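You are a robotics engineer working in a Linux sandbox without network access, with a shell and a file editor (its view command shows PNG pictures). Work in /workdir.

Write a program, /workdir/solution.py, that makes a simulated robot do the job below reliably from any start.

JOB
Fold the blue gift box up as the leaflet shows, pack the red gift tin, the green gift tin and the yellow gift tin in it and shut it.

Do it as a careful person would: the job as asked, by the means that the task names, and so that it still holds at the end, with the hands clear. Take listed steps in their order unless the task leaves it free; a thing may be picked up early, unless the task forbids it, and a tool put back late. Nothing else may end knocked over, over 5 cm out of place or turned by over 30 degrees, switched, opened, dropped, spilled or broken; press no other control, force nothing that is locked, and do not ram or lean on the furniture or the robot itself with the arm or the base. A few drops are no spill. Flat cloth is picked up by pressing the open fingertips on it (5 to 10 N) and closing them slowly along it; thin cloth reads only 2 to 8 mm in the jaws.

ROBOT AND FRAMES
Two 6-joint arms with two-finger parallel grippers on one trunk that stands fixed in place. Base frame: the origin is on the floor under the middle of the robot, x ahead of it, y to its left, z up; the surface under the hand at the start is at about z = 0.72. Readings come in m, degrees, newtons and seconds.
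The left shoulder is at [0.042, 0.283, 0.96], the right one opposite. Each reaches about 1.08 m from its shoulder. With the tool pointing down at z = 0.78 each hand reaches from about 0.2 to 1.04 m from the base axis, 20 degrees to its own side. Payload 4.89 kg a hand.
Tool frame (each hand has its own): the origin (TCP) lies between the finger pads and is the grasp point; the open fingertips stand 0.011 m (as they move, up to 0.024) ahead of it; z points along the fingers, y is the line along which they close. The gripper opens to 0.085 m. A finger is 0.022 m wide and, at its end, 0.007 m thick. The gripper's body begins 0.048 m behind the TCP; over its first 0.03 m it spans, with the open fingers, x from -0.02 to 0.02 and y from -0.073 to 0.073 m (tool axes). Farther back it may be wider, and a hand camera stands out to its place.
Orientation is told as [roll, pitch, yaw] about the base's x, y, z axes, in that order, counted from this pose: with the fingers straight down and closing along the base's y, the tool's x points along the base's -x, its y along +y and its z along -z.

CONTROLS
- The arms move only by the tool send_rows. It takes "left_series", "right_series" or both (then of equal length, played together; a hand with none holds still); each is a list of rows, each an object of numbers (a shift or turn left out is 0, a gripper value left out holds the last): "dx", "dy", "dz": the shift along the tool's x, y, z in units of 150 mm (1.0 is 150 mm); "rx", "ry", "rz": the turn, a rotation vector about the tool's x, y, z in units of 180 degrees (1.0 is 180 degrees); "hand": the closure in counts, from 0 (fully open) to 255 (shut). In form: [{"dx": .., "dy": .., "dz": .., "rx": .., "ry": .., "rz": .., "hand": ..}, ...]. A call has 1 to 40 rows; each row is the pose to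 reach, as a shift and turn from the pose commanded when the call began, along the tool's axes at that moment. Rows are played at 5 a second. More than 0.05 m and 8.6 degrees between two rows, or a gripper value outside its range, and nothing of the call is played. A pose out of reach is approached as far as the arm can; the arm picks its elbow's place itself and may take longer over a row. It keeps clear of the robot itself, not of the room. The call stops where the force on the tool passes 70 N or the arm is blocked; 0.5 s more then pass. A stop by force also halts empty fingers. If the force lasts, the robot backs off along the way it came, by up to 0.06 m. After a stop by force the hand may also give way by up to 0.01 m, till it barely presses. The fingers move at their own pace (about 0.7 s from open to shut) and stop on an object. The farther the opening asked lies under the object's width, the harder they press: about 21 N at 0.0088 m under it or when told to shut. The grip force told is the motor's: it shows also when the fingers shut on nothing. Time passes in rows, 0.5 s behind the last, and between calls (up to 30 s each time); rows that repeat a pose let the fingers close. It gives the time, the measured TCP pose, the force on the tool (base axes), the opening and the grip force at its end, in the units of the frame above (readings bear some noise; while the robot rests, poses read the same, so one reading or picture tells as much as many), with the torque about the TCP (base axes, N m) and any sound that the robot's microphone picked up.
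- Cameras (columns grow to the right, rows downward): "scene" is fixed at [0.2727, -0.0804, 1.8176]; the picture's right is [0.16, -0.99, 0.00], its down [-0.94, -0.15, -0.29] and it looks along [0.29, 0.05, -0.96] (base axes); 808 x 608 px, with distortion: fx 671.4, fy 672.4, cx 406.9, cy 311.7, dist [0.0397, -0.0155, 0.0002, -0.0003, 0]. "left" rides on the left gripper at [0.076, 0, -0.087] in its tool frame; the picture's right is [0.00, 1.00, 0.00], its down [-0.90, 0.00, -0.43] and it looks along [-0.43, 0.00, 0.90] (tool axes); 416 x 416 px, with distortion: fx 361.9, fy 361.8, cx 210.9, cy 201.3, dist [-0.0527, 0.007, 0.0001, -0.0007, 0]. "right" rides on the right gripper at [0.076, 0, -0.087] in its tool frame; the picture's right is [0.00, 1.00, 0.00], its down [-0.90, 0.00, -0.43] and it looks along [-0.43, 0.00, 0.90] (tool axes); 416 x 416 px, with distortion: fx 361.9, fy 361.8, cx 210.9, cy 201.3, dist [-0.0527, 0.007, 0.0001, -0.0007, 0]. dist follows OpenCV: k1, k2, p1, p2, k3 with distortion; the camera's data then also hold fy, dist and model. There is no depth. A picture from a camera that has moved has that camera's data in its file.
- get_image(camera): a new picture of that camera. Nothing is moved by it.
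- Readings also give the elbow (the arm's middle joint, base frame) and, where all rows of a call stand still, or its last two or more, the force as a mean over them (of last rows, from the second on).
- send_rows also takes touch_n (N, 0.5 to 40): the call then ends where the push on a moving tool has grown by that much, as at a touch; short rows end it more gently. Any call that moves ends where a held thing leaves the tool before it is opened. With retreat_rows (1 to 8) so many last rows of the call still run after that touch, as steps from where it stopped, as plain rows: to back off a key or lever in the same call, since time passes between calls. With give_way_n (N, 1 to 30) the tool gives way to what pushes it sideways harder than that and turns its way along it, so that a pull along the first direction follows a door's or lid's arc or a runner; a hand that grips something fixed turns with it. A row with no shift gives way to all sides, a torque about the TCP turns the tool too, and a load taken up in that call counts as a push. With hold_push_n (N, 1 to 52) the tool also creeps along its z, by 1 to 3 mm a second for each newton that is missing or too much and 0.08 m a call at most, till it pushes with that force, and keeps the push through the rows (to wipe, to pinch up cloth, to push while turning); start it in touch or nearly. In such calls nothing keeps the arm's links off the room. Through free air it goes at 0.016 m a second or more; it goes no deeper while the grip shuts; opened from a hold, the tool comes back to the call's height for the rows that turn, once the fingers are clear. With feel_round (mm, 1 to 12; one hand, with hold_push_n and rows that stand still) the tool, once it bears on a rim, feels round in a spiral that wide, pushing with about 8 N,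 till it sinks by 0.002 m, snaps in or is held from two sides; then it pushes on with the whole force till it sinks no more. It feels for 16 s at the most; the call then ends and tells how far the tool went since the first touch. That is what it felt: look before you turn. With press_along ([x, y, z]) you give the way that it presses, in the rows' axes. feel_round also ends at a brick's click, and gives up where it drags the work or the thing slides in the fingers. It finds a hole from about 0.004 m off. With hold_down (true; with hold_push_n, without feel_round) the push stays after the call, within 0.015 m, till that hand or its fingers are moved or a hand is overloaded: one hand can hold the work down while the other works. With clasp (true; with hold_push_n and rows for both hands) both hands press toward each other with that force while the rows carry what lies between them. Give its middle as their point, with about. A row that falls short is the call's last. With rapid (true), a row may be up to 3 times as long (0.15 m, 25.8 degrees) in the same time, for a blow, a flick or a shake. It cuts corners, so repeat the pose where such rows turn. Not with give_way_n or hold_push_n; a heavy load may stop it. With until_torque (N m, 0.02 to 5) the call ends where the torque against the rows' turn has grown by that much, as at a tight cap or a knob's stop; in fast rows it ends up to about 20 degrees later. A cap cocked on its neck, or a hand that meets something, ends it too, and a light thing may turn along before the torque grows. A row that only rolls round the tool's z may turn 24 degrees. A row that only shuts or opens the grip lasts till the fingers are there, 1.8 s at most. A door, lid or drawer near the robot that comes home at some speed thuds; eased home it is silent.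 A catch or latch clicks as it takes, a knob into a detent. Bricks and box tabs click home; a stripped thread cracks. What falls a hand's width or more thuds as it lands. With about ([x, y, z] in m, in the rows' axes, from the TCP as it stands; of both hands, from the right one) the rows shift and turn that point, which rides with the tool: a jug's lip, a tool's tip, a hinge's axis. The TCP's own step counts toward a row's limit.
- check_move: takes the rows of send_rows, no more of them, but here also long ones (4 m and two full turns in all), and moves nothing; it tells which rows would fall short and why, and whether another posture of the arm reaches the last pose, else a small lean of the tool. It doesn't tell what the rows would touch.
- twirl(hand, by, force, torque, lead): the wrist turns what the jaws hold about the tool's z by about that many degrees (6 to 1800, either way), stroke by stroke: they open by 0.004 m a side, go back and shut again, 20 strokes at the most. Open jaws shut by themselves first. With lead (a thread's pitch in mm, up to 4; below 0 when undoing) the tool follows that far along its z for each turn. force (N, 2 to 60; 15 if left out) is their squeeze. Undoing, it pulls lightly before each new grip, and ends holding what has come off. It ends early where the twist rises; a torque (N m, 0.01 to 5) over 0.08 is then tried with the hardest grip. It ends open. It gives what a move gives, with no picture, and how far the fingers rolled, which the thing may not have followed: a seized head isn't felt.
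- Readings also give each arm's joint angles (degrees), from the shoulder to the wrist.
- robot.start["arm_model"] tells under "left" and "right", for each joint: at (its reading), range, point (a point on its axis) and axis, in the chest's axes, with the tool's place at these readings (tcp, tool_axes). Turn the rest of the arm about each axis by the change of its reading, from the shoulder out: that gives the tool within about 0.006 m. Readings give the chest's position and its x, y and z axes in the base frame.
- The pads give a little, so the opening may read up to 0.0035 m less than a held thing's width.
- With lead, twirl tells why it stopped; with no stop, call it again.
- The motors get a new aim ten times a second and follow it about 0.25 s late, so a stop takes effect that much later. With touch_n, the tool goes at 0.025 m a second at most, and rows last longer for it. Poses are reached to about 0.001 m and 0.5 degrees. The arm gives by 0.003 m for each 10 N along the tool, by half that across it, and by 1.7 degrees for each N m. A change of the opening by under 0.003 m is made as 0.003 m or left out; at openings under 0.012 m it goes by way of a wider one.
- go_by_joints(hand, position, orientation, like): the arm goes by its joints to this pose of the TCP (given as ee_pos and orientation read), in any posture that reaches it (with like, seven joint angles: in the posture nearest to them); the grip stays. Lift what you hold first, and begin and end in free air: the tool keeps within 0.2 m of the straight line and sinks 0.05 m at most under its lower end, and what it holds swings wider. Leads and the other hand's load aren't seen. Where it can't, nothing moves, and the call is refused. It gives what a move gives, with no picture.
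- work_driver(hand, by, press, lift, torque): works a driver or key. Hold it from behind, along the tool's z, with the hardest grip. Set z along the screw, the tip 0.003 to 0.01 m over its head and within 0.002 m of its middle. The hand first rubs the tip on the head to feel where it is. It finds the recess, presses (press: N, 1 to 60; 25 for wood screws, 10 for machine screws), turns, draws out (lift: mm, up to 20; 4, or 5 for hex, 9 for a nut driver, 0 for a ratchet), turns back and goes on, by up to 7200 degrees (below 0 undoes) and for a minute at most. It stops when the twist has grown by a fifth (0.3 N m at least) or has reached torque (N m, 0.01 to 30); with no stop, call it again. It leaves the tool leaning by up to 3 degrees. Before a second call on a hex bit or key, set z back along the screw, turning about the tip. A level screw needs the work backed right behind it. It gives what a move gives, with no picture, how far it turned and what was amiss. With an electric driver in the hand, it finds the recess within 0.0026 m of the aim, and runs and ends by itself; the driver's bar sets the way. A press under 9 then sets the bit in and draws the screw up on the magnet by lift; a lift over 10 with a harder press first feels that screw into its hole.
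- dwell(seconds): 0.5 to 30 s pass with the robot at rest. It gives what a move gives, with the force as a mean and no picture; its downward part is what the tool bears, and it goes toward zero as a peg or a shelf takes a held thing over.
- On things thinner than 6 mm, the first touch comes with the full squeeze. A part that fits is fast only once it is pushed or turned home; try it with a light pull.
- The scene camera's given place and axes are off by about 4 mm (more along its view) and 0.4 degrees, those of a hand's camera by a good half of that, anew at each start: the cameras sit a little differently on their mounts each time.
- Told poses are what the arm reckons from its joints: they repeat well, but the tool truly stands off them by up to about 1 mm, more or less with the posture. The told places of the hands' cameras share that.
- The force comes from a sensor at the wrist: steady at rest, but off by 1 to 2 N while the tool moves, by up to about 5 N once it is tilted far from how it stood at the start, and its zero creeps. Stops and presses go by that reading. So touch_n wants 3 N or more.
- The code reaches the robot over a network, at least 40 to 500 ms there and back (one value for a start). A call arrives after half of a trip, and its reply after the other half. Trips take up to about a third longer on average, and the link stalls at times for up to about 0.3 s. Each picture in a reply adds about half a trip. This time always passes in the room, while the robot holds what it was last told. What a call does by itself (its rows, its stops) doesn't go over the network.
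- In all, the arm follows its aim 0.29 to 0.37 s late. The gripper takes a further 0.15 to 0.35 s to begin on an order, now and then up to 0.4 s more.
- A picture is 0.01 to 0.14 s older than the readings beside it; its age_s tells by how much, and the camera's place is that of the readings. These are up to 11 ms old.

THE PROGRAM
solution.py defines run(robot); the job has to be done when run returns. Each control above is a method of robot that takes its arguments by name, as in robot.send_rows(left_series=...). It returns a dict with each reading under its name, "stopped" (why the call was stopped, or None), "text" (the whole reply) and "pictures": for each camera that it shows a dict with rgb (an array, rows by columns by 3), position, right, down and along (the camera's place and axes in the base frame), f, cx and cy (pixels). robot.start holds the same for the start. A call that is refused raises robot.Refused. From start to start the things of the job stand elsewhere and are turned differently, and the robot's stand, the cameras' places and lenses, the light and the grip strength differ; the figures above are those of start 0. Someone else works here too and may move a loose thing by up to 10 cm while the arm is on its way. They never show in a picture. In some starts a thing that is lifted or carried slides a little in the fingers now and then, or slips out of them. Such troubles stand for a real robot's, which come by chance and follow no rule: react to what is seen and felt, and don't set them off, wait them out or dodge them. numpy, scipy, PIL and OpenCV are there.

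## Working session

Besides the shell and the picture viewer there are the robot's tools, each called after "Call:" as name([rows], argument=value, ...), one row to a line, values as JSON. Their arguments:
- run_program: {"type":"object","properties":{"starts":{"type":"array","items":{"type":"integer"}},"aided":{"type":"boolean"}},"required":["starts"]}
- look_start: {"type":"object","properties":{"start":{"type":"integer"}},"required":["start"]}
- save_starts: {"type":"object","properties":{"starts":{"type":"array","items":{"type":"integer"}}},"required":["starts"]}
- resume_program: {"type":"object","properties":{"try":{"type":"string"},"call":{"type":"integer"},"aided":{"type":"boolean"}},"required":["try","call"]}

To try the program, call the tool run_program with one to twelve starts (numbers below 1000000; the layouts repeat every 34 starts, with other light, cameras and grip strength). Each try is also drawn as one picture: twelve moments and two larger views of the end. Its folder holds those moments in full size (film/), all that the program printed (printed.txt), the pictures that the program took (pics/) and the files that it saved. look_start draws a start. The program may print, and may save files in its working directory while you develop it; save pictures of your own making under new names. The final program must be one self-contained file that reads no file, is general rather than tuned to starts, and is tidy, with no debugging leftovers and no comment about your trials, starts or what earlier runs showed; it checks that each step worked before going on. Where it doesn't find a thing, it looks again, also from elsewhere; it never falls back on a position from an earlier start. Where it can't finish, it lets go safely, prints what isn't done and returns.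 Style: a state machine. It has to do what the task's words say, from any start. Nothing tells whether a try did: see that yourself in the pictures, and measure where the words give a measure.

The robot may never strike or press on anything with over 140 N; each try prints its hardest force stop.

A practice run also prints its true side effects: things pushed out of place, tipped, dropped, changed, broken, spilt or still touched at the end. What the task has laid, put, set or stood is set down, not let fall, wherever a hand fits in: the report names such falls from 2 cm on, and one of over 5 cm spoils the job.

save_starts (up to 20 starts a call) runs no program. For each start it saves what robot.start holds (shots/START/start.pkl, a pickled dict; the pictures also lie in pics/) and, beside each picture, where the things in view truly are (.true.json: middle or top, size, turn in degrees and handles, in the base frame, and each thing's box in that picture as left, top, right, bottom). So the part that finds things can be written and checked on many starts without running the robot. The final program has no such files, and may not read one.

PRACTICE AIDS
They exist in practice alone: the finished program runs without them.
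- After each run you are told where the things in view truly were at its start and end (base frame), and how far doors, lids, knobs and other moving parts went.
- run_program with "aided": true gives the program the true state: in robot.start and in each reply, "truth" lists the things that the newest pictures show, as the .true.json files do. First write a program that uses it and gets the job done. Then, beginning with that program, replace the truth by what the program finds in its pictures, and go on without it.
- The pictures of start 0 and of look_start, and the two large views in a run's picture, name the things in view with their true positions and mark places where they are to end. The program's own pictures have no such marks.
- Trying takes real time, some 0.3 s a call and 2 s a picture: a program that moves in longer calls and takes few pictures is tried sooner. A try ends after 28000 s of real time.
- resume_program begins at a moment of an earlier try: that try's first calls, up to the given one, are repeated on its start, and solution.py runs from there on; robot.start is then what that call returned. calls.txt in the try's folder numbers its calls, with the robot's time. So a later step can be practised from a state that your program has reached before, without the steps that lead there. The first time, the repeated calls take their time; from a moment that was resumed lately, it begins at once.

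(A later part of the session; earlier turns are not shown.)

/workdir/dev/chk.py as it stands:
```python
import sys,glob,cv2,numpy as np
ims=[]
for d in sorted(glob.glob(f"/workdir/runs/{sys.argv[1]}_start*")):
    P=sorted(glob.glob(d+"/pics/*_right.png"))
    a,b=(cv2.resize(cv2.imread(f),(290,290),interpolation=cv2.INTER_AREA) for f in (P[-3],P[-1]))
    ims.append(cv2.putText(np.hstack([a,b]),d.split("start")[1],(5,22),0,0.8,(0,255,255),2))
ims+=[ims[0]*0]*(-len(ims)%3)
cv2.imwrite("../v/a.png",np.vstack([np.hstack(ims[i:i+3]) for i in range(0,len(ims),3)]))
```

Call:
run_program(starts=[408,410,413,415,420,422,425,428,431,434,437,439])

```text
start 408: the program ran to its end; ended at 703 s after 270 calls; force stops 0; side effects: none; picture: runs/075_start408/film.png
truly, at the start (base frame, m): blue gift box middle [0.612, -0.056, 0.721], turned -76.0 degrees; red gift tin middle [0.566, -0.266, 0.733], turned -50.0 degrees; blue gift box inside top [0.616, -0.055, 0.722], turned -76.0 degrees; green gift tin middle [0.736, -0.374, 0.731], turned 156.0 degrees; yellow gift tin middle [0.708, 0.373, 0.731], turned 127.0 degrees; blue gift box right front ear middle [0.558, -0.216, 0.721], turned to -0.0 degrees (shut 90.0, open 0.0); blue gift box right inner wall middle [0.659, -0.248, 0.721], turned to 0.0 degrees (shut 90.0, open 0.0); blue gift box right wall top middle [0.653, -0.221, 0.721], turned to 0.0 degrees (shut 90.0, open 0.0); blue gift box right outer wall middle [0.646, -0.194, 0.721], turned to -0.0 degrees (shut 90.0, open 0.0); blue gift box right back ear middle [0.734, -0.173, 0.721], turned to 0.0 degrees (shut 90.0, open 0.0); blue gift box left inner wall middle [0.566, 0.137, 0.721], turned to -0.0 degrees (shut 90.0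, open 0.0); blue gift box front wall middle [0.523, -0.077, 0.721], turned to -0.0 degrees (shut 90.0, open 0.0); blue gift box left wall top middle [0.572, 0.11, 0.721], turned to -0.0 degrees (shut 90.0, open 0.0); blue gift box left outer wall middle [0.579, 0.082, 0.721], turned to -0.0 degrees (shut 90.0, open 0.0); blue gift box left back ear middle [0.667, 0.104, 0.721], turned to 0.0 degrees (shut 90.0, open 0.0); blue gift box left front ear middle [0.491, 0.062, 0.721], turned to 0.0 degrees (shut 90.0, open 0.0)
truly, at the end (base frame, m): blue gift box right wall top middle [0.547, -0.113, 0.773], turned to 91.1 degrees (shut 90.0, open 0.0); blue gift box left wall top middle [0.548, 0.115, 0.773], turned to 95.3 degrees (shut 90.0, open 0.0); blue gift box left lid wing middle [0.545, 0.109, 0.751], turned to 88.8 degrees (shut 90.0, open 0.0); blue gift box right lid wing middle [0.544, -0.107, 0.751], turned to 88.8 degrees (shut 90.0, open 0.0); blue gift box left outer wall middle [0.548, 0.117, 0.747], turned to 89.5 degrees (shut 90.0, open 0.0); blue gift box right outer wall middle [0.547, -0.115, 0.747], turned to 89.5 degrees (shut 90.0, open 0.0); blue gift box right inner wall middle [0.547, -0.11, 0.747], turned to 88.1 degrees (shut 90.0, open 0.0); blue gift box left inner wall middle [0.548, 0.112, 0.747], turned to 83.9 degrees (shut 90.0, open 0.0); blue gift box lid middle [0.548, 0.001, 0.771], turned to 90.6 degrees (shut 90.0, open 0.0); blue gift box front wall middle [0.481, 0.001, 0.747], turned to 89.2 degrees (shut 90.0, open 0.0); blue gift box tuck flap middle [0.483, 0.001, 0.746], turned to 89.0 degrees (shut 90.0, open 0.0); blue gift box back wall middle [0.613, 0.001, 0.747], turned to 91.3 degrees (shut 90.0, open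 0.0)
truly, parts that move: blue gift box right front ear turns from 90 (shut) to 0 (open) degrees: -0 at the start, -71.7 to 148 on the way, 89.6 at the end; blue gift box right inner wall turns from 90 (shut) to 0 (open) degrees: 0 at the start, -0.2 to 136.9 on the way, 88.1 at the end; blue gift box right wall top turns from 90 (shut) to 0 (open) degrees: 0 at the start, 0 to 95.4 on the way, 91.1 at the end; blue gift box right outer wall turns from 90 (shut) to 0 (open) degrees: -0 at the start, -0.1 to 90.6 on the way, 89.5 at the end; blue gift box right back ear turns from 90 (shut) to 0 (open) degrees: 0 at the start, -24.2 to 143.3 on the way, 89.6 at the end; blue gift box left inner wall turns from 90 (shut) to 0 (open) degrees: -0 at the start, -0.3 to 136.1 on the way, 83.9 at the end; blue gift box front wall turns from 90 (shut) to 0 (open) degrees: -0 at the start, -0 to 162.6 on the way, 89.2 at the end; blue gift box left wall top turns from 90 (shut) to 0 (open) degrees: -0 at the start, -0 to 96.6 on the way, 95.3 at the end
pack: a move was stopped: stopped in row 9 (right hand): the held thing left the tool; the commanded pose is now the measured one
pack: a move was stopped: stopped in row 12 (left hand): the held thing left the tool; the commanded pose is now the measured one
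Done: the box is folded, packed and shut.

start 410: the program ran to its end; ended at 737 s after 262 calls; force stops 0; side effects: none; picture: runs/075_start410/film.png
truly, at the start (base frame, m): blue gift box middle [0.683, 0.177, 0.721], turned 163.0 degrees; red gift tin middle [0.628, -0.303, 0.731], turned -20.0 degrees; blue gift box inside top [0.682, 0.173, 0.722], turned 163.0 degrees; green gift tin middle [0.781, -0.268, 0.731], turned 160.0 degrees; yellow gift tin middle [0.652, 0.431, 0.731], turned 78.0 degrees; blue gift box tuck flap middle [0.605, -0.082, 0.721], turned to 0.0 degrees (shut 90.0, open 0.0); blue gift box lid middle [0.63, 0.002, 0.721], turned to 0.0 degrees (shut 90.0, open 0.0); blue gift box right lid wing middle [0.508, 0.035, 0.721], turned to 0.0 degrees (shut 90.0, open 0.0); blue gift box right front ear middle [0.572, 0.305, 0.721], turned to -0.0 degrees (shut 90.0, open 0.0); blue gift box front wall middle [0.709, 0.265, 0.721], turned to 0.0 degrees (shut 90.0, open 0.0); blue gift box left lid wing middle [0.751, -0.038, 0.721], turned to 0.0 degrees (shut 90.0, open 0.0); blue gift box right outer wall middle [0.547, 0.218, 0.721], turned to 0.0 degrees (shut 90.0, open 0.0); blue gift box right wall top middle [0.52, 0.226, 0.721], turned to 0.0 degrees (shut 90.0, open 0.0); blue gift box back wall middle [0.656, 0.089, 0.721], turned to -0.0 degrees (shut 90.0, open 0.0); blue gift box right inner wall middle [0.493, 0.234, 0.721], turned to 0.0 degrees (shut 90.0, open 0.0); blue gift box right back ear middle [0.52, 0.131, 0.721], turned to 0.0 degrees (shut 90.0, open 0.0)
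truly, at the end (base frame, m): blue gift box right wall top middle [0.548, -0.112, 0.773], turned to 91.1 degrees (shut 90.0, open 0.0); blue gift box left wall top middle [0.553, 0.115, 0.773], turned to 93.6 degrees (shut 90.0, open 0.0); blue gift box left front ear middle [0.516, 0.116, 0.746], turned to 89.6 degrees (shut 90.0, open 0.0); blue gift box right lid wing middle [0.546, -0.106, 0.751], turned to 90.4 degrees (shut 90.0, open 0.0); blue gift box left lid wing middle [0.55, 0.109, 0.751], turned to 88.8 degrees (shut 90.0, open 0.0); blue gift box right outer wall middle [0.548, -0.115, 0.747], turned to 89.5 degrees (shut 90.0, open 0.0); blue gift box left outer wall middle [0.553, 0.118, 0.747], turned to 89.5 degrees (shut 90.0, open 0.0); blue gift box right inner wall middle [0.548, -0.109, 0.747], turned to 88.1 degrees (shut 90.0, open 0.0); blue gift box left inner wall middle [0.553, 0.112, 0.747], turned to 85.6 degrees (shut 90.0, open 0.0); blue gift box lid middle [0.551, 0.002, 0.771], turned to 90.8 degrees (shut 90.0, open 0.0); blue gift box front wall middle [0.484, 0.003, 0.747], turned to 89.3 degrees (shut 90.0, open 0.0); blue gift box tuck flap middle [0.486, 0.003, 0.746], turned to 88.7 degrees (shut 90.0, open 0.0); blue gift box back wall middle [0.616, 0.0, 0.747], turned to 91.0 degrees (shut 90.0, open 0.0)
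truly, parts that move: blue gift box tuck flap turns from 90 (shut) to 0 (open) degrees: 0 at the start, 0 to 138.1 on the way, 88.7 at the end; blue gift box lid turns from 90 (shut) to 0 (open) degrees: 0 at the start, -76.5 to 91.1 on the way, 90.8 at the end; blue gift box right lid wing turns from 90 (shut) to 0 (open) degrees: 0 at the start, 0 to 171.7 on the way, 90.4 at the end; blue gift box right front ear turns from 90 (shut) to 0 (open) degrees: -0 at the start, -71.5 to 148.4 on the way, 89.6 at the end; blue gift box front wall turns from 90 (shut) to 0 (open) degrees: 0 at the start, 0 to 162.6 on the way, 89.3 at the end; blue gift box left lid wing turns from 90 (shut) to 0 (open) degrees: 0 at the start, 0 to 164.6 on the way, 88.8 at the end; blue gift box right outer wall turns from 90 (shut) to 0 (open) degrees: 0 at the start, -0.1 to 92.4 on the way, 89.5 at the end; blue gift box right wall top turns from 90 (shut) to 0 (open) degrees: 0 at the start, 0 to 95.5 on the way, 91.1 at the end
clear_tins: the jaws missed the tin
Done: the box is folded, packed and shut.

start 413: the program ran to its end; ended at 869 s after 297 calls; force stops 0; side effects: none; picture: runs/075_start413/film.png
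truly, at the start (base frame, m): blue gift box middle [0.886, 0.015, 0.721], turned 66.0 degrees; red gift tin middle [0.632, -0.147, 0.731], turned -48.0 degrees; blue gift box inside top [0.882, 0.016, 0.722], turned 66.0 degrees; green gift tin middle [0.654, -0.305, 0.731], turned 97.0 degrees; yellow gift tin middle [0.95, 0.335, 0.731], turned -33.0 degrees; blue gift box tuck flap middle [0.638, 0.124, 0.721], turned to 0.0 degrees (shut 90.0, open 0.0); blue gift box lid middle [0.718, 0.089, 0.721], turned to 0.0 degrees (shut 90.0, open 0.0); blue gift box right lid wing middle [0.766, 0.206, 0.721], turned to 0.0 degrees (shut 90.0, open 0.0); blue gift box left lid wing middle [0.664, -0.026, 0.721], turned to 0.0 degrees (shut 90.0, open 0.0); blue gift box left inner wall middle [0.806, -0.167, 0.721], turned to 0.0 degrees (shut 90.0, open 0.0); blue gift box left wall top middle [0.817, -0.141, 0.721], turned to 0.0 degrees (shut 90.0, open 0.0); blue gift box left back ear middle [0.745, -0.079, 0.721], turned to 0.0 degrees (shut 90.0, open 0.0); blue gift box back wall middle [0.801, 0.052, 0.721], turned to -0.0 degrees (shut 90.0, open 0.0); blue gift box left outer wall middle [0.828, -0.115, 0.721], turned to 0.0 degrees (shut 90.0, open 0.0)
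truly, at the end (base frame, m): blue gift box inside top [0.659, 0.001, 0.722], turned -89.0 degrees; blue gift box left wall top middle [0.652, 0.115, 0.773], turned to 94.0 degrees (shut 90.0, open 0.0); blue gift box right wall top middle [0.657, -0.113, 0.773], turned to 93.8 degrees (shut 90.0, open 0.0); blue gift box right front ear middle [0.62, -0.113, 0.746], turned to 89.6 degrees (shut 90.0, open 0.0); blue gift box left lid wing middle [0.65, 0.108, 0.751], turned to 90.3 degrees (shut 90.0, open 0.0); blue gift box right lid wing middle [0.654, -0.107, 0.751], turned to 89.8 degrees (shut 90.0, open 0.0); blue gift box left outer wall middle [0.652, 0.117, 0.747], turned to 89.5 degrees (shut 90.0, open 0.0); blue gift box left inner wall middle [0.652, 0.112, 0.747], turned to 85.2 degrees (shut 90.0, open 0.0); blue gift box right outer wall middle [0.657, -0.115, 0.747], turned to 89.5 degrees (shut 90.0, open 0.0); blue gift box right inner wall middle [0.657, -0.11, 0.747], turned to 85.4 degrees (shut 90.0, open 0.0); blue gift box lid middle [0.655, 0.001, 0.771], turned to 90.6 degrees (shut 90.0, open 0.0); blue gift box front wall middle [0.588, 0.0, 0.747], turned to 89.2 degrees (shut 90.0, open 0.0); blue gift box tuck flap middle [0.59, 0.0, 0.746], turned to 88.9 degrees (shut 90.0, open 0.0); blue gift box back wall middle [0.72, 0.002, 0.747], turned to 91.2 degrees (shut 90.0, open 0.0)
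truly, parts that move: blue gift box tuck flap turns from 90 (shut) to 0 (open) degrees: 0 at the start, 0 to 137.5 on the way, 88.9 at the end; blue gift box lid turns from 90 (shut) to 0 (open) degrees: 0 at the start, -75.6 to 90.6 on the way, 90.6 at the end; blue gift box right lid wing turns from 90 (shut) to 0 (open) degrees: 0 at the start, 0 to 169.5 on the way, 89.8 at the end; blue gift box left lid wing turns from 90 (shut) to 0 (open) degrees: 0 at the start, -1.3 to 171.6 on the way, 90.3 at the end; blue gift box left inner wall turns from 90 (shut) to 0 (open) degrees: 0 at the start, -0.6 to 137.4 on the way, 85.2 at the end; blue gift box left wall top turns from 90 (shut) to 0 (open) degrees: 0 at the start, 0 to 95.1 on the way, 94 at the end; blue gift box left back ear turns from 90 (shut) to 0 (open) degrees: 0 at the start, -21.2 to 145.4 on the way, 89.6 at the end; blue gift box back wall turns from 90 (shut) to 0 (open) degrees: -0 at the start, -1 to 152.6 on the way, 91.2 at the end
pack: the jaws missed the tin
Done: the box is folded, packed and shut.

start 415: the program ran to its end; ended at 716 s after 261 calls; force stops 0; side effects: none; picture: runs/075_start415/film.png
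truly, at the start (base frame, m): blue gift box middle [0.609, -0.163, 0.721], turned -94.0 degrees; red gift tin middle [0.648, -0.416, 0.732], turned 116.0 degrees; blue gift box inside top [0.613, -0.164, 0.722], turned -94.0 degrees; green gift tin middle [0.819, -0.331, 0.733], turned 54.0 degrees; yellow gift tin middle [0.862, 0.238, 0.731], turned 88.0 degrees; blue gift box left inner wall middle [0.624, 0.034, 0.721], turned to -0.0 degrees (shut 90.0, open 0.0); blue gift box right inner wall middle [0.593, -0.361, 0.721], turned to -0.0 degrees (shut 90.0, open 0.0); blue gift box right back ear middle [0.688, -0.313, 0.721], turned to -0.0 degrees (shut 90.0, open 0.0); blue gift box right wall top middle [0.595, -0.333, 0.721], turned to -0.0 degrees (shut 90.0, open 0.0); blue gift box left front ear middle [0.529, -0.014, 0.721], turned to -0.0 degrees (shut 90.0, open 0.0); blue gift box left wall top middle [0.622, 0.006, 0.721], turned to -0.0 degrees (shut 90.0, open 0.0); blue gift box right outer wall middle [0.598, -0.305, 0.721], turned to -0.0 degrees (shut 90.0, open 0.0); blue gift box left outer wall middle [0.62, -0.022, 0.721], turned to 0.0 degrees (shut 90.0, open 0.0); blue gift box right lid wing middle [0.784, -0.304, 0.721], turned to -0.0 degrees (shut 90.0, open 0.0); blue gift box left back ear middle [0.71, -0.028, 0.721], turned to 0.0 degrees (shut 90.0, open 0.0); blue gift box right front ear middle [0.507, -0.299, 0.721], turned to -0.0 degrees (shut 90.0, open 0.0)
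truly, at the end (base frame, m): blue gift box inside top [0.603, 0.002, 0.722], turned -89.0 degrees; blue gift box left wall top middle [0.597, 0.116, 0.773], turned to 93.3 degrees (shut 90.0, open 0.0); blue gift box right wall top middle [0.601, -0.112, 0.773], turned to 91.7 degrees (shut 90.0, open 0.0); blue gift box right front ear middle [0.564, -0.112, 0.746], turned to 89.6 degrees (shut 90.0, open 0.0); blue gift box left lid wing middle [0.594, 0.11, 0.751], turned to 88.8 degrees (shut 90.0, open 0.0); blue gift box right lid wing middle [0.598, -0.106, 0.751], turned to 89.3 degrees (shut 90.0, open 0.0); blue gift box left outer wall middle [0.597, 0.118, 0.747], turned to 89.5 degrees (shut 90.0, open 0.0); blue gift box right outer wall middle [0.601, -0.114, 0.747], turned to 89.5 degrees (shut 90.0, open 0.0); blue gift box right inner wall middle [0.601, -0.109, 0.747], turned to 87.5 degrees (shut 90.0, open 0.0); blue gift box left inner wall middle [0.597, 0.113, 0.747], turned to 85.9 degrees (shut 90.0, open 0.0); blue gift box lid middle [0.599, 0.002, 0.771], turned to 90.7 degrees (shut 90.0, open 0.0); blue gift box front wall middle [0.533, 0.001, 0.747], turned to 89.2 degrees (shut 90.0, open 0.0); blue gift box tuck flap middle [0.535, 0.001, 0.746], turned to 88.8 degrees (shut 90.0, open 0.0); blue gift box back wall middle [0.664, 0.003, 0.747], turned to 91.1 degrees (shut 90.0, open 0.0)
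truly, parts that move: blue gift box left inner wall turns from 90 (shut) to 0 (open) degrees: -0 at the start, -0.2 to 132.9 on the way, 85.9 at the end; blue gift box right inner wall turns from 90 (shut) to 0 (open) degrees: -0 at the start, -0 to 137 on the way, 87.5 at the end; blue gift box right back ear turns from 90 (shut) to 0 (open) degrees: -0 at the start, -24.1 to 142.5 on the way, 89.6 at the end; blue gift box right wall top turns from 90 (shut) to 0 (open) degrees: -0 at the start, -0 to 95.9 on the way, 91.7 at the end; blue gift box left front ear turns from 90 (shut) to 0 (open) degrees: -0 at the start, -71.1 to 147.1 on the way, 89.6 at the end; blue gift box left wall top turns from 90 (shut) to 0 (open) degrees: -0 at the start, -0 to 94.5 on the way, 93.3 at the end; blue gift box right outer wall turns from 90 (shut) to 0 (open) degrees: -0 at the start, -0.1 to 92.4 on the way, 89.5 at the end; blue gift box left outer wall turns from 90 (shut) to 0 (open) degrees: 0 at the start, 0 to 90.5 on the way, 89.5 at the end
Done: the box is folded, packed and shut.

start 420: the program ran to its end; ended at 763 s after 250 calls; force stops 0; side effects: none; picture: runs/075_start420/film.png
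truly, at the start (base frame, m): blue gift box middle [0.61, 0.091, 0.721], turned -62.0 degrees; red gift tin middle [0.553, -0.319, 0.731], turned 20.0 degrees; blue gift box inside top [0.613, 0.093, 0.722], turned -62.0 degrees; green gift tin middle [0.762, -0.266, 0.731], turned 68.0 degrees; yellow gift tin middle [0.574, 0.365, 0.731], turned -45.0 degrees; blue gift box left back ear middle [0.623, 0.26, 0.721], turned to 0.0 degrees (shut 90.0, open 0.0); blue gift box left lid wing middle [0.715, 0.29, 0.721], turned to 0.0 degrees (shut 90.0, open 0.0); blue gift box left outer wall middle [0.543, 0.217, 0.721], turned to 0.0 degrees (shut 90.0, open 0.0); blue gift box left wall top middle [0.53, 0.242, 0.721], turned to 0.0 degrees (shut 90.0, open 0.0); blue gift box left inner wall middle [0.517, 0.266, 0.721], turned to 0.0 degrees (shut 90.0, open 0.0); blue gift box back wall middle [0.691, 0.134, 0.721], turned to -0.0 degrees (shut 90.0, open 0.0); blue gift box lid middle [0.771, 0.177, 0.721], turned to 0.0 degrees (shut 90.0, open 0.0); blue gift box right front ear middle [0.596, -0.077, 0.721], turned to -0.0 degrees (shut 90.0, open 0.0); blue gift box tuck flap middle [0.849, 0.218, 0.721], turned to -0.0 degrees (shut 90.0, open 0.0); blue gift box left front ear middle [0.463, 0.175, 0.721], turned to -0.0 degrees (shut 90.0, open 0.0); blue gift box right inner wall middle [0.702, -0.084, 0.721], turned to 0.0 degrees (shut 90.0, open 0.0)
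truly, at the end (base frame, m): blue gift box left wall top middle [0.546, 0.113, 0.773], turned to 94.8 degrees (shut 90.0, open 0.0); blue gift box right wall top middle [0.543, -0.114, 0.773], turned to 95.7 degrees (shut 90.0, open 0.0); blue gift box left front ear middle [0.509, 0.114, 0.746], turned to 89.6 degrees (shut 90.0, open 0.0); blue gift box left lid wing middle [0.543, 0.107, 0.751], turned to 89.7 degrees (shut 90.0, open 0.0); blue gift box right lid wing middle [0.54, -0.108, 0.751], turned to 90.8 degrees (shut 90.0, open 0.0); blue gift box left outer wall middle [0.546, 0.116, 0.747], turned to 89.5 degrees (shut 90.0, open 0.0); blue gift box right outer wall middle [0.543, -0.117, 0.747], turned to 89.5 degrees (shut 90.0, open 0.0); blue gift box left inner wall middle [0.546, 0.11, 0.747], turned to 84.3 degrees (shut 90.0, open 0.0); blue gift box right inner wall middle [0.543, -0.111, 0.747], turned to 83.5 degrees (shut 90.0, open 0.0); blue gift box lid middle [0.544, -0.001, 0.771], turned to 90.6 degrees (shut 90.0, open 0.0); blue gift box front wall middle [0.478, 0.0, 0.747], turned to 89.2 degrees (shut 90.0, open 0.0); blue gift box tuck flap middle [0.48, 0.0, 0.746], turned to 88.9 degrees (shut 90.0, open 0.0); blue gift box back wall middle [0.61, -0.001, 0.747], turned to 91.2 degrees (shut 90.0, open 0.0)
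truly, parts that move: blue gift box left back ear turns from 90 (shut) to 0 (open) degrees: 0 at the start, -24.4 to 145.2 on the way, 89.6 at the end; blue gift box left lid wing turns from 90 (shut) to 0 (open) degrees: 0 at the start, 0 to 169.3 on the way, 89.7 at the end; blue gift box left outer wall turns from 90 (shut) to 0 (open) degrees: 0 at the start, 0 to 90.6 on the way, 89.5 at the end; blue gift box left wall top turns from 90 (shut) to 0 (open) degrees: 0 at the start, 0 to 96.2 on the way, 94.8 at the end; blue gift box left inner wall turns from 90 (shut) to 0 (open) degrees: 0 at the start, 0 to 136.9 on the way, 84.3 at the end; blue gift box back wall turns from 90 (shut) to 0 (open) degrees: -0 at the start, -0.9 to 154.3 on the way, 91.2 at the end; blue gift box lid turns from 90 (shut) to 0 (open) degrees: 0 at the start, -75.2 to 90.6 on the way, 90.6 at the end; blue gift box right front ear turns from 90 (shut) to 0 (open) degrees: -0 at the start, -71.6 to 148.5 on the way, 89.6 at the end
Done: the box is folded, packed and shut.

start 422: the program ran to its end; ended at 720 s after 274 calls; force stops 0; side effects: none; picture: runs/075_start422/film.png
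truly, at the start (base frame, m): blue gift box middle [0.663, -0.043, 0.721], turned -90.0 degrees; red gift tin middle [0.602, -0.263, 0.733], turned 112.0 degrees; blue gift box inside top [0.667, -0.043, 0.722], turned -90.0 degrees; green gift tin middle [0.786, -0.287, 0.731], turned -166.0 degrees; yellow gift tin middle [0.637, 0.415, 0.731], turned 34.0 degrees; blue gift box right inner wall middle [0.662, -0.241, 0.721], turned to -0.0 degrees (shut 90.0, open 0.0); blue gift box left inner wall middle [0.664, 0.155, 0.721], turned to -0.0 degrees (shut 90.0, open 0.0); blue gift box left wall top middle [0.664, 0.127, 0.721], turned to -0.0 degrees (shut 90.0, open 0.0); blue gift box right wall top middle [0.662, -0.213, 0.721], turned to -0.0 degrees (shut 90.0, open 0.0); blue gift box left outer wall middle [0.663, 0.099, 0.721], turned to -0.0 degrees (shut 90.0, open 0.0); blue gift box right outer wall middle [0.662, -0.185, 0.721], turned to -0.0 degrees (shut 90.0, open 0.0); blue gift box left front ear middle [0.573, 0.1, 0.721], turned to 0.0 degrees (shut 90.0, open 0.0); blue gift box right back ear middle [0.752, -0.186, 0.721], turned to 0.0 degrees (shut 90.0, open 0.0); blue gift box left back ear middle [0.754, 0.099, 0.721], turned to 0.0 degrees (shut 90.0, open 0.0); blue gift box right front ear middle [0.571, -0.185, 0.721], turned to -0.0 degrees (shut 90.0, open 0.0); blue gift box right lid wing middle [0.848, -0.171, 0.721], turned to 0.0 degrees (shut 90.0, open 0.0)
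truly, at the end (base frame, m): blue gift box inside top [0.603, 0.001, 0.722], turned -91.0 degrees; blue gift box right wall top middle [0.598, -0.113, 0.773], turned to 93.7 degrees (shut 90.0, open 0.0); blue gift box left wall top middle [0.601, 0.115, 0.773], turned to 95.5 degrees (shut 90.0, open 0.0); blue gift box right lid wing middle [0.596, -0.106, 0.751], turned to 90.5 degrees (shut 90.0, open 0.0); blue gift box left lid wing middle [0.598, 0.109, 0.751], turned to 89.1 degrees (shut 90.0, open 0.0); blue gift box right outer wall middle [0.598, -0.115, 0.747], turned to 89.5 degrees (shut 90.0, open 0.0); blue gift box left outer wall middle [0.601, 0.117, 0.747], turned to 89.5 degrees (shut 90.0, open 0.0); blue gift box right inner wall middle [0.598, -0.11, 0.747], turned to 85.5 degrees (shut 90.0, open 0.0); blue gift box left inner wall middle [0.601, 0.112, 0.747], turned to 83.7 degrees (shut 90.0, open 0.0); blue gift box lid middle [0.6, 0.001, 0.771], turned to 90.8 degrees (shut 90.0, open 0.0); blue gift box front wall middle [0.533, 0.002, 0.747], turned to 89.2 degrees (shut 90.0, open 0.0); blue gift box tuck flap middle [0.535, 0.002, 0.746], turned to 88.7 degrees (shut 90.0, open 0.0); blue gift box back wall middle [0.665, 0.0, 0.747], turned to 91.0 degrees (shut 90.0, open 0.0)
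truly, parts that move: blue gift box right inner wall turns from 90 (shut) to 0 (open) degrees: -0 at the start, -0.3 to 136.9 on the way, 85.5 at the end; blue gift box left inner wall turns from 90 (shut) to 0 (open) degrees: -0 at the start, -0 to 137.8 on the way, 83.7 at the end; blue gift box left wall top turns from 90 (shut) to 0 (open) degrees: -0 at the start, -0 to 96.7 on the way, 95.5 at the end; blue gift box right wall top turns from 90 (shut) to 0 (open) degrees: -0 at the start, -0 to 94.8 on the way, 93.7 at the end; blue gift box left outer wall turns from 90 (shut) to 0 (open) degrees: -0 at the start, -0 to 90.6 on the way, 89.5 at the end; blue gift box right outer wall turns from 90 (shut) to 0 (open) degrees: -0 at the start, -0.1 to 92.2 on the way, 89.5 at the end; blue gift box left front ear turns from 90 (shut) to 0 (open) degrees: 0 at the start, -70.5 to 146.8 on the way, 89.6 at the end; blue gift box right back ear turns from 90 (shut) to 0 (open) degrees: 0 at the start, -22.8 to 144 on the way, 89.6 at the end
pack: a move was stopped: stopped in row 5 (left hand): the force on the tool changed by as much as was asked; the commanded pose now lies on the row's line, as far along as the tool got
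Done: the box is folded, packed and shut.

start 425: the program ran to its end; ended at 707 s after 241 calls; force stops 0; side effects: none; picture: runs/075_start425/film.png
truly, at the start (base frame, m): blue gift box middle [0.621, 0.07, 0.721], turned -84.0 degrees; red gift tin middle [0.573, -0.383, 0.731], turned -55.0 degrees; blue gift box inside top [0.625, 0.071, 0.722], turned -84.0 degrees; green gift tin middle [0.687, -0.215, 0.731], turned 40.0 degrees; yellow gift tin middle [0.502, 0.418, 0.731], turned -43.0 degrees; blue gift box right inner wall middle [0.643, -0.127, 0.721], turned to 0.0 degrees (shut 90.0, open 0.0); leaflet middle [0.934, -0.314, 0.844], turned -93.0 degrees; blue gift box right wall top middle [0.64, -0.099, 0.721], turned to 0.0 degrees (shut 90.0, open 0.0); blue gift box left front ear middle [0.515, 0.202, 0.721], turned to -0.0 degrees (shut 90.0, open 0.0); blue gift box left outer wall middle [0.605, 0.211, 0.721], turned to 0.0 degrees (shut 90.0, open 0.0); blue gift box left wall top middle [0.602, 0.239, 0.721], turned to 0.0 degrees (shut 90.0, open 0.0); blue gift box left inner wall middle [0.599, 0.267, 0.721], turned to 0.0 degrees (shut 90.0, open 0.0); blue gift box right outer wall middle [0.637, -0.071, 0.721], turned to 0.0 degrees (shut 90.0, open 0.0); blue gift box right back ear middle [0.727, -0.062, 0.721], turned to 0.0 degrees (shut 90.0, open 0.0); blue gift box front wall middle [0.53, 0.06, 0.721], turned to 0.0 degrees (shut 90.0, open 0.0); blue gift box right front ear middle [0.547, -0.082, 0.721], turned to -0.0 degrees (shut 90.0, open 0.0)
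truly, at the end (base frame, m): blue gift box left wall top middle [0.501, 0.113, 0.773], turned to 95.1 degrees (shut 90.0, open 0.0); blue gift box right wall top middle [0.499, -0.115, 0.773], turned to 93.3 degrees (shut 90.0, open 0.0); blue gift box left lid wing middle [0.498, 0.107, 0.751], turned to 89.6 degrees (shut 90.0, open 0.0); blue gift box right lid wing middle [0.496, -0.109, 0.751], turned to 88.8 degrees (shut 90.0, open 0.0); blue gift box left outer wall middle [0.501, 0.115, 0.747], turned to 89.5 degrees (shut 90.0, open 0.0); blue gift box right outer wall middle [0.499, -0.117, 0.747], turned to 89.5 degrees (shut 90.0, open 0.0); blue gift box left inner wall middle [0.501, 0.11, 0.747], turned to 84.1 degrees (shut 90.0, open 0.0); blue gift box right inner wall middle [0.499, -0.112, 0.747], turned to 85.9 degrees (shut 90.0, open 0.0); blue gift box lid middle [0.5, -0.001, 0.771], turned to 90.6 degrees (shut 90.0, open 0.0); blue gift box front wall middle [0.434, -0.001, 0.747], turned to 89.2 degrees (shut 90.0, open 0.0); blue gift box tuck flap middle [0.436, -0.001, 0.746], turned to 88.9 degrees (shut 90.0, open 0.0); blue gift box back wall middle [0.565, -0.001, 0.747], turned to 91.2 degrees (shut 90.0, open 0.0)
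truly, parts that move: blue gift box right inner wall turns from 90 (shut) to 0 (open) degrees: 0 at the start, -0.5 to 135.8 on the way, 85.9 at the end; blue gift box right wall top turns from 90 (shut) to 0 (open) degrees: 0 at the start, 0 to 95 on the way, 93.3 at the end; blue gift box left front ear turns from 90 (shut) to 0 (open) degrees: -0 at the start, -71.9 to 145.9 on the way, 89.6 at the end; blue gift box left outer wall turns from 90 (shut) to 0 (open) degrees: 0 at the start, 0 to 90.6 on the way, 89.5 at the end; blue gift box left wall top turns from 90 (shut) to 0 (open) degrees: 0 at the start, 0 to 96.6 on the way, 95.1 at the end; blue gift box left inner wall turns from 90 (shut) to 0 (open) degrees: 0 at the start, -0.1 to 138.4 on the way, 84.1 at the end; blue gift box right outer wall turns from 90 (shut) to 0 (open) degrees: 0 at the start, -0.1 to 91.6 on the way, 89.5 at the end; blue gift box right back ear turns from 90 (shut) to 0 (open) degrees: 0 at the start, -25.7 to 144.4 on the way, 89.6 at the end
Done: the box is folded, packed and shut.

start 428: the program ran to its end; ended at 662 s after 255 calls; force stops 0; side effects: none; picture: runs/075_start428/film.png
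truly, at the start (base frame, m): blue gift box middle [0.652, 0.0, 0.721], turned -63.0 degrees; red gift tin middle [0.732, -0.256, 0.731], turned 30.0 degrees; blue gift box inside top [0.656, 0.002, 0.722], turned -63.0 degrees; green gift tin middle [0.867, -0.224, 0.731], turned -174.0 degrees; yellow gift tin middle [0.907, 0.364, 0.731], turned 17.0 degrees; blue gift box left inner wall middle [0.561, 0.176, 0.721], turned to 0.0 degrees (shut 90.0, open 0.0); blue gift box left wall top middle [0.574, 0.151, 0.721], turned to 0.0 degrees (shut 90.0, open 0.0); blue gift box left back ear middle [0.667, 0.168, 0.721], turned to 0.0 degrees (shut 90.0, open 0.0); blue gift box left outer wall middle [0.587, 0.126, 0.721], turned to 0.0 degrees (shut 90.0, open 0.0); blue gift box right front ear middle [0.638, -0.169, 0.721], turned to -0.0 degrees (shut 90.0, open 0.0); blue gift box left front ear middle [0.506, 0.085, 0.721], turned to -0.0 degrees (shut 90.0, open 0.0); blue gift box left lid wing middle [0.759, 0.198, 0.721], turned to 0.0 degrees (shut 90.0, open 0.0); blue gift box right inner wall middle [0.744, -0.176, 0.721], turned to 0.0 degrees (shut 90.0, open 0.0); blue gift box right wall top middle [0.731, -0.151, 0.721], turned to 0.0 degrees (shut 90.0, open 0.0); blue gift box right outer wall middle [0.718, -0.126, 0.721], turned to 0.0 degrees (shut 90.0, open 0.0); blue gift box front wall middle [0.571, -0.043, 0.721], turned to 0.0 degrees (shut 90.0, open 0.0)
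truly, at the end (base frame, m): blue gift box right wall top middle [0.595, -0.115, 0.773], turned to 92.9 degrees (shut 90.0, open 0.0); blue gift box left wall top middle [0.601, 0.113, 0.773], turned to 93.8 degrees (shut 90.0, open 0.0); blue gift box left front ear middle [0.564, 0.114, 0.746], turned to 89.6 degrees (shut 90.0, open 0.0); blue gift box right lid wing middle [0.593, -0.109, 0.751], turned to 88.8 degrees (shut 90.0, open 0.0); blue gift box left lid wing middle [0.598, 0.107, 0.751], turned to 88.8 degrees (shut 90.0, open 0.0); blue gift box right outer wall middle [0.595, -0.117, 0.747], turned to 89.5 degrees (shut 90.0, open 0.0); blue gift box left outer wall middle [0.601, 0.115, 0.747], turned to 89.5 degrees (shut 90.0, open 0.0); blue gift box right inner wall middle [0.595, -0.112, 0.747], turned to 86.3 degrees (shut 90.0, open 0.0); blue gift box left inner wall middle [0.601, 0.11, 0.747], turned to 85.4 degrees (shut 90.0, open 0.0); blue gift box lid middle [0.598, -0.001, 0.771], turned to 90.7 degrees (shut 90.0, open 0.0); blue gift box front wall middle [0.532, 0.001, 0.747], turned to 89.1 degrees (shut 90.0, open 0.0); blue gift box tuck flap middle [0.534, 0.001, 0.746], turned to 88.8 degrees (shut 90.0, open 0.0); blue gift box back wall middle [0.663, -0.003, 0.747], turned to 91.1 degrees (shut 90.0, open 0.0)
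truly, parts that move: blue gift box left inner wall turns from 90 (shut) to 0 (open) degrees: 0 at the start, -0.1 to 106.9 on the way, 85.4 at the end; blue gift box left wall top turns from 90 (shut) to 0 (open) degrees: 0 at the start, 0 to 95.3 on the way, 93.8 at the end; blue gift box left back ear turns from 90 (shut) to 0 (open) degrees: 0 at the start, -24.3 to 145.4 on the way, 89.6 at the end; blue gift box left outer wall turns from 90 (shut) to 0 (open) degrees: 0 at the start, 0 to 89.9 on the way, 89.5 at the end; blue gift box right front ear turns from 90 (shut) to 0 (open) degrees: -0 at the start, -71.7 to 147.4 on the way, 89.6 at the end; blue gift box left front ear turns from 90 (shut) to 0 (open) degrees: -0 at the start, -71.7 to 148.5 on the way, 89.6 at the end; blue gift box left lid wing turns from 90 (shut) to 0 (open) degrees: 0 at the start, -0.5 to 168.9 on the way, 88.8 at the end; blue gift box right inner wall turns from 90 (shut) to 0 (open) degrees: 0 at the start, -0.2 to 138 on the way, 86.3 at the end
Done: the box is folded, packed and shut.

start 431: the program ran to its end; ended at 660 s after 239 calls; force stops 0; side effects: none; picture: runs/075_start431/film.png
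truly, at the start (base frame, m): blue gift box middle [0.675, -0.124, 0.721], turned -67.0 degrees; red gift tin middle [0.616, -0.458, 0.731], turned 23.0 degrees; blue gift box inside top [0.679, -0.122, 0.722], turned -67.0 degrees; green gift tin middle [0.779, -0.401, 0.731], turned -97.0 degrees; yellow gift tin middle [0.588, 0.25, 0.731], turned 41.0 degrees; blue gift box left wall top middle [0.608, 0.032, 0.721], turned to 0.0 degrees (shut 90.0, open 0.0); blue gift box left outer wall middle [0.62, 0.006, 0.721], turned to 0.0 degrees (shut 90.0, open 0.0); blue gift box left inner wall middle [0.597, 0.058, 0.721], turned to 0.0 degrees (shut 90.0, open 0.0); blue gift box left back ear middle [0.702, 0.043, 0.721], turned to 0.0 degrees (shut 90.0, open 0.0); blue gift box left front ear middle [0.536, -0.029, 0.721], turned to -0.0 degrees (shut 90.0, open 0.0); blue gift box left lid wing middle [0.797, 0.066, 0.721], turned to 0.0 degrees (shut 90.0, open 0.0); blue gift box back wall middle [0.76, -0.088, 0.721], turned to -0.0 degrees (shut 90.0, open 0.0); blue gift box front wall middle [0.591, -0.16, 0.721], turned to 0.0 degrees (shut 90.0, open 0.0); blue gift box lid middle [0.844, -0.052, 0.721], turned to 0.0 degrees (shut 90.0, open 0.0); blue gift box tuck flap middle [0.924, -0.017, 0.721], turned to -0.0 degrees (shut 90.0, open 0.0); blue gift box right front ear middle [0.649, -0.291, 0.721], turned to -0.0 degrees (shut 90.0, open 0.0)
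truly, at the end (base frame, m): blue gift box right wall top middle [0.548, -0.114, 0.773], turned to 91.3 degrees (shut 90.0, open 0.0); blue gift box left wall top middle [0.555, 0.113, 0.773], turned to 94.1 degrees (shut 90.0, open 0.0); blue gift box left front ear middle [0.518, 0.114, 0.746], turned to 89.6 degrees (shut 90.0, open 0.0); blue gift box right lid wing middle [0.546, -0.108, 0.751], turned to 88.8 degrees (shut 90.0, open 0.0); blue gift box left lid wing middle [0.552, 0.108, 0.751], turned to 88.8 degrees (shut 90.0, open 0.0); blue gift box right outer wall middle [0.548, -0.116, 0.747], turned to 89.5 degrees (shut 90.0, open 0.0); blue gift box left outer wall middle [0.555, 0.116, 0.747], turned to 89.5 degrees (shut 90.0, open 0.0); blue gift box right inner wall middle [0.548, -0.111, 0.747], turned to 87.9 degrees (shut 90.0, open 0.0); blue gift box left inner wall middle [0.555, 0.11, 0.747], turned to 85.1 degrees (shut 90.0, open 0.0); blue gift box lid middle [0.552, 0.0, 0.771], turned to 90.8 degrees (shut 90.0, open 0.0); blue gift box front wall middle [0.485, 0.002, 0.747], turned to 89.2 degrees (shut 90.0, open 0.0); blue gift box tuck flap middle [0.487, 0.002, 0.746], turned to 88.8 degrees (shut 90.0, open 0.0); blue gift box back wall middle [0.617, -0.002, 0.747], turned to 91.1 degrees (shut 90.0, open 0.0)
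truly, parts that move: blue gift box left wall top turns from 90 (shut) to 0 (open) degrees: 0 at the start, 0 to 95.5 on the way, 94.1 at the end; blue gift box left outer wall turns from 90 (shut) to 0 (open) degrees: 0 at the start, 0 to 90.6 on the way, 89.5 at the end; blue gift box left inner wall turns from 90 (shut) to 0 (open) degrees: 0 at the start, 0 to 137.4 on the way, 85.1 at the end; blue gift box left back ear turns from 90 (shut) to 0 (open) degrees: 0 at the start, -24.6 to 143.3 on the way, 89.6 at the end; blue gift box left front ear turns from 90 (shut) to 0 (open) degrees: -0 at the start, -71.4 to 148.1 on the way, 89.6 at the end; blue gift box left lid wing turns from 90 (shut) to 0 (open) degrees: 0 at the start, 0 to 165.6 on the way, 88.8 at the end; blue gift box back wall turns from 90 (shut) to 0 (open) degrees: -0 at the start, -1 to 154.5 on the way, 91.1 at the end; blue gift box front wall turns from 90 (shut) to 0 (open) degrees: 0 at the start, 0 to 162.5 on the way, 89.2 at the end
Done: the box is folded, packed and shut.

start 434: the program ran to its end; ended at 692 s after 234 calls; force stops 0; side effects: none; picture: runs/075_start434/film.png
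truly, at the start (base frame, m): blue gift box middle [0.69, 0.03, 0.721], turned -81.0 degrees; red gift tin middle [0.645, -0.253, 0.731], turned -28.0 degrees; blue gift box inside top [0.694, 0.031, 0.722], turned -81.0 degrees; green gift tin middle [0.781, -0.359, 0.731], turned -174.0 degrees; yellow gift tin middle [0.742, 0.357, 0.731], turned -77.0 degrees; blue gift box right front ear middle [0.622, -0.124, 0.721], turned to -0.0 degrees (shut 90.0, open 0.0); blue gift box right inner wall middle [0.72, -0.166, 0.721], turned to 0.0 degrees (shut 90.0, open 0.0); blue gift box right wall top middle [0.716, -0.138, 0.721], turned to 0.0 degrees (shut 90.0, open 0.0); blue gift box right outer wall middle [0.712, -0.11, 0.721], turned to 0.0 degrees (shut 90.0, open 0.0); blue gift box left front ear middle [0.579, 0.158, 0.721], turned to -0.0 degrees (shut 90.0, open 0.0); blue gift box right back ear middle [0.801, -0.097, 0.721], turned to 0.0 degrees (shut 90.0, open 0.0); blue gift box front wall middle [0.6, 0.016, 0.721], turned to 0.0 degrees (shut 90.0, open 0.0); blue gift box left inner wall middle [0.66, 0.226, 0.721], turned to 0.0 degrees (shut 90.0, open 0.0); blue gift box left wall top middle [0.665, 0.199, 0.721], turned to 0.0 degrees (shut 90.0, open 0.0); blue gift box left outer wall middle [0.669, 0.171, 0.721], turned to 0.0 degrees (shut 90.0, open 0.0); blue gift box left back ear middle [0.758, 0.185, 0.721], turned to 0.0 degrees (shut 90.0, open 0.0)
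truly, at the end (base frame, m): blue gift box left wall top middle [0.595, 0.114, 0.773], turned to 94.1 degrees (shut 90.0, open 0.0); blue gift box right wall top middle [0.596, -0.114, 0.773], turned to 93.5 degrees (shut 90.0, open 0.0); blue gift box right front ear middle [0.559, -0.114, 0.746], turned to 89.6 degrees (shut 90.0, open 0.0); blue gift box left lid wing middle [0.592, 0.108, 0.751], turned to 88.8 degrees (shut 90.0, open 0.0); blue gift box right lid wing middle [0.593, -0.107, 0.751], turned to 89.9 degrees (shut 90.0, open 0.0); blue gift box left outer wall middle [0.595, 0.116, 0.747], turned to 89.5 degrees (shut 90.0, open 0.0); blue gift box right outer wall middle [0.596, -0.116, 0.747], turned to 89.5 degrees (shut 90.0, open 0.0); blue gift box left inner wall middle [0.595, 0.111, 0.747], turned to 85.1 degrees (shut 90.0, open 0.0); blue gift box right inner wall middle [0.596, -0.111, 0.747], turned to 85.7 degrees (shut 90.0, open 0.0); blue gift box lid middle [0.595, 0.0, 0.771], turned to 90.8 degrees (shut 90.0, open 0.0); blue gift box front wall middle [0.529, 0.0, 0.747], turned to 89.2 degrees (shut 90.0, open 0.0); blue gift box tuck flap middle [0.531, 0.0, 0.746], turned to 88.7 degrees (shut 90.0, open 0.0); blue gift box back wall middle [0.661, 0.0, 0.747], turned to 91.0 degrees (shut 90.0, open 0.0)
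truly, parts that move: blue gift box right front ear turns from 90 (shut) to 0 (open) degrees: -0 at the start, -69.9 to 146.7 on the way, 89.6 at the end; blue gift box right inner wall turns from 90 (shut) to 0 (open) degrees: 0 at the start, -0.6 to 138.4 on the way, 85.7 at the end; blue gift box right wall top turns from 90 (shut) to 0 (open) degrees: 0 at the start, 0 to 95.7 on the way, 93.5 at the end; blue gift box right outer wall turns from 90 (shut) to 0 (open) degrees: 0 at the start, -0.1 to 92.1 on the way, 89.5 at the end; blue gift box left front ear turns from 90 (shut) to 0 (open) degrees: -0 at the start, -69.9 to 147.1 on the way, 89.6 at the end; blue gift box right back ear turns from 90 (shut) to 0 (open) degrees: 0 at the start, -23.5 to 144.5 on the way, 89.6 at the end; blue gift box front wall turns from 90 (shut) to 0 (open) degrees: 0 at the start, 0 to 162.3 on the way, 89.2 at the end; blue gift box left inner wall turns from 90 (shut) to 0 (open) degrees: 0 at the start, -0.1 to 136.7 on the way, 85.1 at the end
Done: the box is folded, packed and shut.

start 437: the program ran to its end; ended at 682 s after 238 calls; force stops 0; side effects: none; picture: runs/075_start437/film.png
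truly, at the start (base frame, m): blue gift box middle [0.702, -0.072, 0.721], turned -46.0 degrees; red gift tin middle [0.583, -0.351, 0.731], turned -33.0 degrees; blue gift box inside top [0.705, -0.07, 0.722], turned -46.0 degrees; green gift tin middle [0.845, -0.399, 0.731], turned -68.0 degrees; yellow gift tin middle [0.632, 0.307, 0.731], turned 13.0 degrees; blue gift box left inner wall middle [0.565, 0.071, 0.721], turned to 0.0 degrees (shut 90.0, open 0.0); blue gift box left wall top middle [0.584, 0.051, 0.721], turned to 0.0 degrees (shut 90.0, open 0.0); blue gift box left outer wall middle [0.604, 0.03, 0.721], turned to 0.0 degrees (shut 90.0, open 0.0); blue gift box left back ear middle [0.669, 0.093, 0.721], turned to 0.0 degrees (shut 90.0, open 0.0); blue gift box left front ear middle [0.538, -0.032, 0.721], turned to -0.0 degrees (shut 90.0, open 0.0); blue gift box left lid wing middle [0.749, 0.148, 0.721], turned to 0.0 degrees (shut 90.0, open 0.0); blue gift box front wall middle [0.636, -0.136, 0.721], turned to 0.0 degrees (shut 90.0, open 0.0); blue gift box back wall middle [0.769, -0.009, 0.721], turned to -0.0 degrees (shut 90.0, open 0.0); blue gift box right front ear middle [0.735, -0.238, 0.721], turned to -0.0 degrees (shut 90.0, open 0.0); blue gift box lid middle [0.834, 0.054, 0.721], turned to 0.0 degrees (shut 90.0, open 0.0); blue gift box tuck flap middle [0.898, 0.115, 0.721], turned to 0.0 degrees (shut 90.0, open 0.0)
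truly, at the end (base frame, m): blue gift box left wall top middle [0.602, 0.114, 0.773], turned to 95.4 degrees (shut 90.0, open 0.0); blue gift box right wall top middle [0.599, -0.114, 0.773], turned to 93.3 degrees (shut 90.0, open 0.0); blue gift box left lid wing middle [0.599, 0.108, 0.751], turned to 89.9 degrees (shut 90.0, open 0.0); blue gift box right lid wing middle [0.597, -0.108, 0.751], turned to 88.8 degrees (shut 90.0, open 0.0); blue gift box left outer wall middle [0.602, 0.116, 0.747], turned to 89.5 degrees (shut 90.0, open 0.0); blue gift box right outer wall middle [0.599, -0.116, 0.747], turned to 89.5 degrees (shut 90.0, open 0.0); blue gift box left inner wall middle [0.602, 0.111, 0.747], turned to 83.8 degrees (shut 90.0, open 0.0); blue gift box right inner wall middle [0.599, -0.111, 0.747], turned to 85.9 degrees (shut 90.0, open 0.0); blue gift box lid middle [0.601, 0.0, 0.771], turned to 90.6 degrees (shut 90.0, open 0.0); blue gift box front wall middle [0.534, 0.001, 0.747], turned to 89.2 degrees (shut 90.0, open 0.0); blue gift box tuck flap middle [0.536, 0.001, 0.746], turned to 88.9 degrees (shut 90.0, open 0.0); blue gift box back wall middle [0.666, -0.001, 0.747], turned to 91.2 degrees (shut 90.0, open 0.0)
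truly, parts that move: blue gift box left inner wall turns from 90 (shut) to 0 (open) degrees: 0 at the start, 0 to 136.7 on the way, 83.8 at the end; blue gift box left wall top turns from 90 (shut) to 0 (open) degrees: 0 at the start, 0 to 96.7 on the way, 95.4 at the end; blue gift box left outer wall turns from 90 (shut) to 0 (open) degrees: 0 at the start, 0 to 90.6 on the way, 89.5 at the end; blue gift box left back ear turns from 90 (shut) to 0 (open) degrees: 0 at the start, -23.9 to 145 on the way, 89.6 at the end; blue gift box left front ear turns from 90 (shut) to 0 (open) degrees: -0 at the start, -71.8 to 147.4 on the way, 89.6 at the end; blue gift box left lid wing turns from 90 (shut) to 0 (open) degrees: 0 at the start, -1.7 to 171.4 on the way, 89.9 at the end; blue gift box front wall turns from 90 (shut) to 0 (open) degrees: 0 at the start, 0 to 162.5 on the way, 89.2 at the end; blue gift box back wall turns from 90 (shut) to 0 (open) degrees: -0 at the start, -1 to 154 on the way, 91.2 at the end
pack: a move was stopped: stopped in row 9 (right hand): the held thing left the tool; the commanded pose is now the measured one
Done: the box is folded, packed and shut.

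start 439: the program ran to its end; ended at 595 s after 221 calls; force stops 0; side effects: none; picture: runs/075_start439/film.png
truly, at the start (base frame, m): blue gift box middle [0.694, 0.019, 0.721], turned -87.0 degrees; red gift tin middle [0.671, -0.384, 0.731], turned 179.0 degrees; blue gift box inside top [0.698, 0.02, 0.722], turned -87.0 degrees; green gift tin middle [0.825, -0.295, 0.731], turned -81.0 degrees; yellow gift tin middle [0.856, 0.404, 0.731], turned 53.0 degrees; blue gift box left inner wall middle [0.685, 0.217, 0.721], turned to 0.0 degrees (shut 90.0, open 0.0); blue gift box left wall top middle [0.686, 0.189, 0.721], turned to 0.0 degrees (shut 90.0, open 0.0); blue gift box left outer wall middle [0.687, 0.161, 0.721], turned to 0.0 degrees (shut 90.0, open 0.0); blue gift box left back ear middle [0.778, 0.166, 0.721], turned to 0.0 degrees (shut 90.0, open 0.0); blue gift box left front ear middle [0.597, 0.158, 0.721], turned to -0.0 degrees (shut 90.0, open 0.0); blue gift box left lid wing middle [0.874, 0.154, 0.721], turned to 0.0 degrees (shut 90.0, open 0.0); blue gift box right inner wall middle [0.703, -0.179, 0.721], turned to 0.0 degrees (shut 90.0, open 0.0); blue gift box right front ear middle [0.61, -0.127, 0.721], turned to -0.0 degrees (shut 90.0, open 0.0); blue gift box right wall top middle [0.701, -0.151, 0.721], turned to 0.0 degrees (shut 90.0, open 0.0); blue gift box right outer wall middle [0.7, -0.122, 0.721], turned to 0.0 degrees (shut 90.0, open 0.0); blue gift box back wall middle [0.786, 0.023, 0.721], turned to -0.0 degrees (shut 90.0, open 0.0)
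truly, at the end (base frame, m): blue gift box left wall top middle [0.649, 0.114, 0.773], turned to 94.1 degrees (shut 90.0, open 0.0); blue gift box right wall top middle [0.649, -0.114, 0.773], turned to 90.5 degrees (shut 90.0, open 0.0); blue gift box left lid wing middle [0.646, 0.108, 0.751], turned to 89.0 degrees (shut 90.0, open 0.0); blue gift box right lid wing middle [0.646, -0.108, 0.751], turned to 88.8 degrees (shut 90.0, open 0.0); blue gift box left outer wall middle [0.649, 0.116, 0.747], turned to 89.5 degrees (shut 90.0, open 0.0); blue gift box right outer wall middle [0.649, -0.116, 0.747], turned to 89.5 degrees (shut 90.0, open 0.0); blue gift box left inner wall middle [0.649, 0.111, 0.747], turned to 85.1 degrees (shut 90.0, open 0.0); blue gift box right inner wall middle [0.649, -0.111, 0.747], turned to 88.7 degrees (shut 90.0, open 0.0); blue gift box lid middle [0.649, 0.0, 0.771], turned to 90.6 degrees (shut 90.0, open 0.0); blue gift box front wall middle [0.583, 0.0, 0.747], turned to 89.2 degrees (shut 90.0, open 0.0); blue gift box tuck flap middle [0.585, 0.0, 0.746], turned to 89.0 degrees (shut 90.0, open 0.0); blue gift box back wall middle [0.715, 0.0, 0.747], turned to 91.3 degrees (shut 90.0, open 0.0)
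truly, parts that move: blue gift box left inner wall turns from 90 (shut) to 0 (open) degrees: 0 at the start, 0 to 136.7 on the way, 85.1 at the end; blue gift box left wall top turns from 90 (shut) to 0 (open) degrees: 0 at the start, 0 to 95.4 on the way, 94.1 at the end; blue gift box left outer wall turns from 90 (shut) to 0 (open) degrees: 0 at the start, 0 to 90.6 on the way, 89.5 at the end; blue gift box left back ear turns from 90 (shut) to 0 (open) degrees: 0 at the start, -21.1 to 143.5 on the way, 89.6 at the end; blue gift box left front ear turns from 90 (shut) to 0 (open) degrees: -0 at the start, -64.1 to 146.8 on the way, 89.6 at the end; blue gift box left lid wing turns from 90 (shut) to 0 (open) degrees: 0 at the start, -1.3 to 171 on the way, 89 at the end; blue gift box right inner wall turns from 90 (shut) to 0 (open) degrees: 0 at the start, 0 to 138.4 on the way, 88.7 at the end; blue gift box right front ear turns from 90 (shut) to 0 (open) degrees: -0 at the start, -64.1 to 148 on the way, 89.6 at the end
Done: the box is folded, packed and shut.
```

```bash
cd /workdir/dev; python3 chk.py 075
```

```text
(no output)
```

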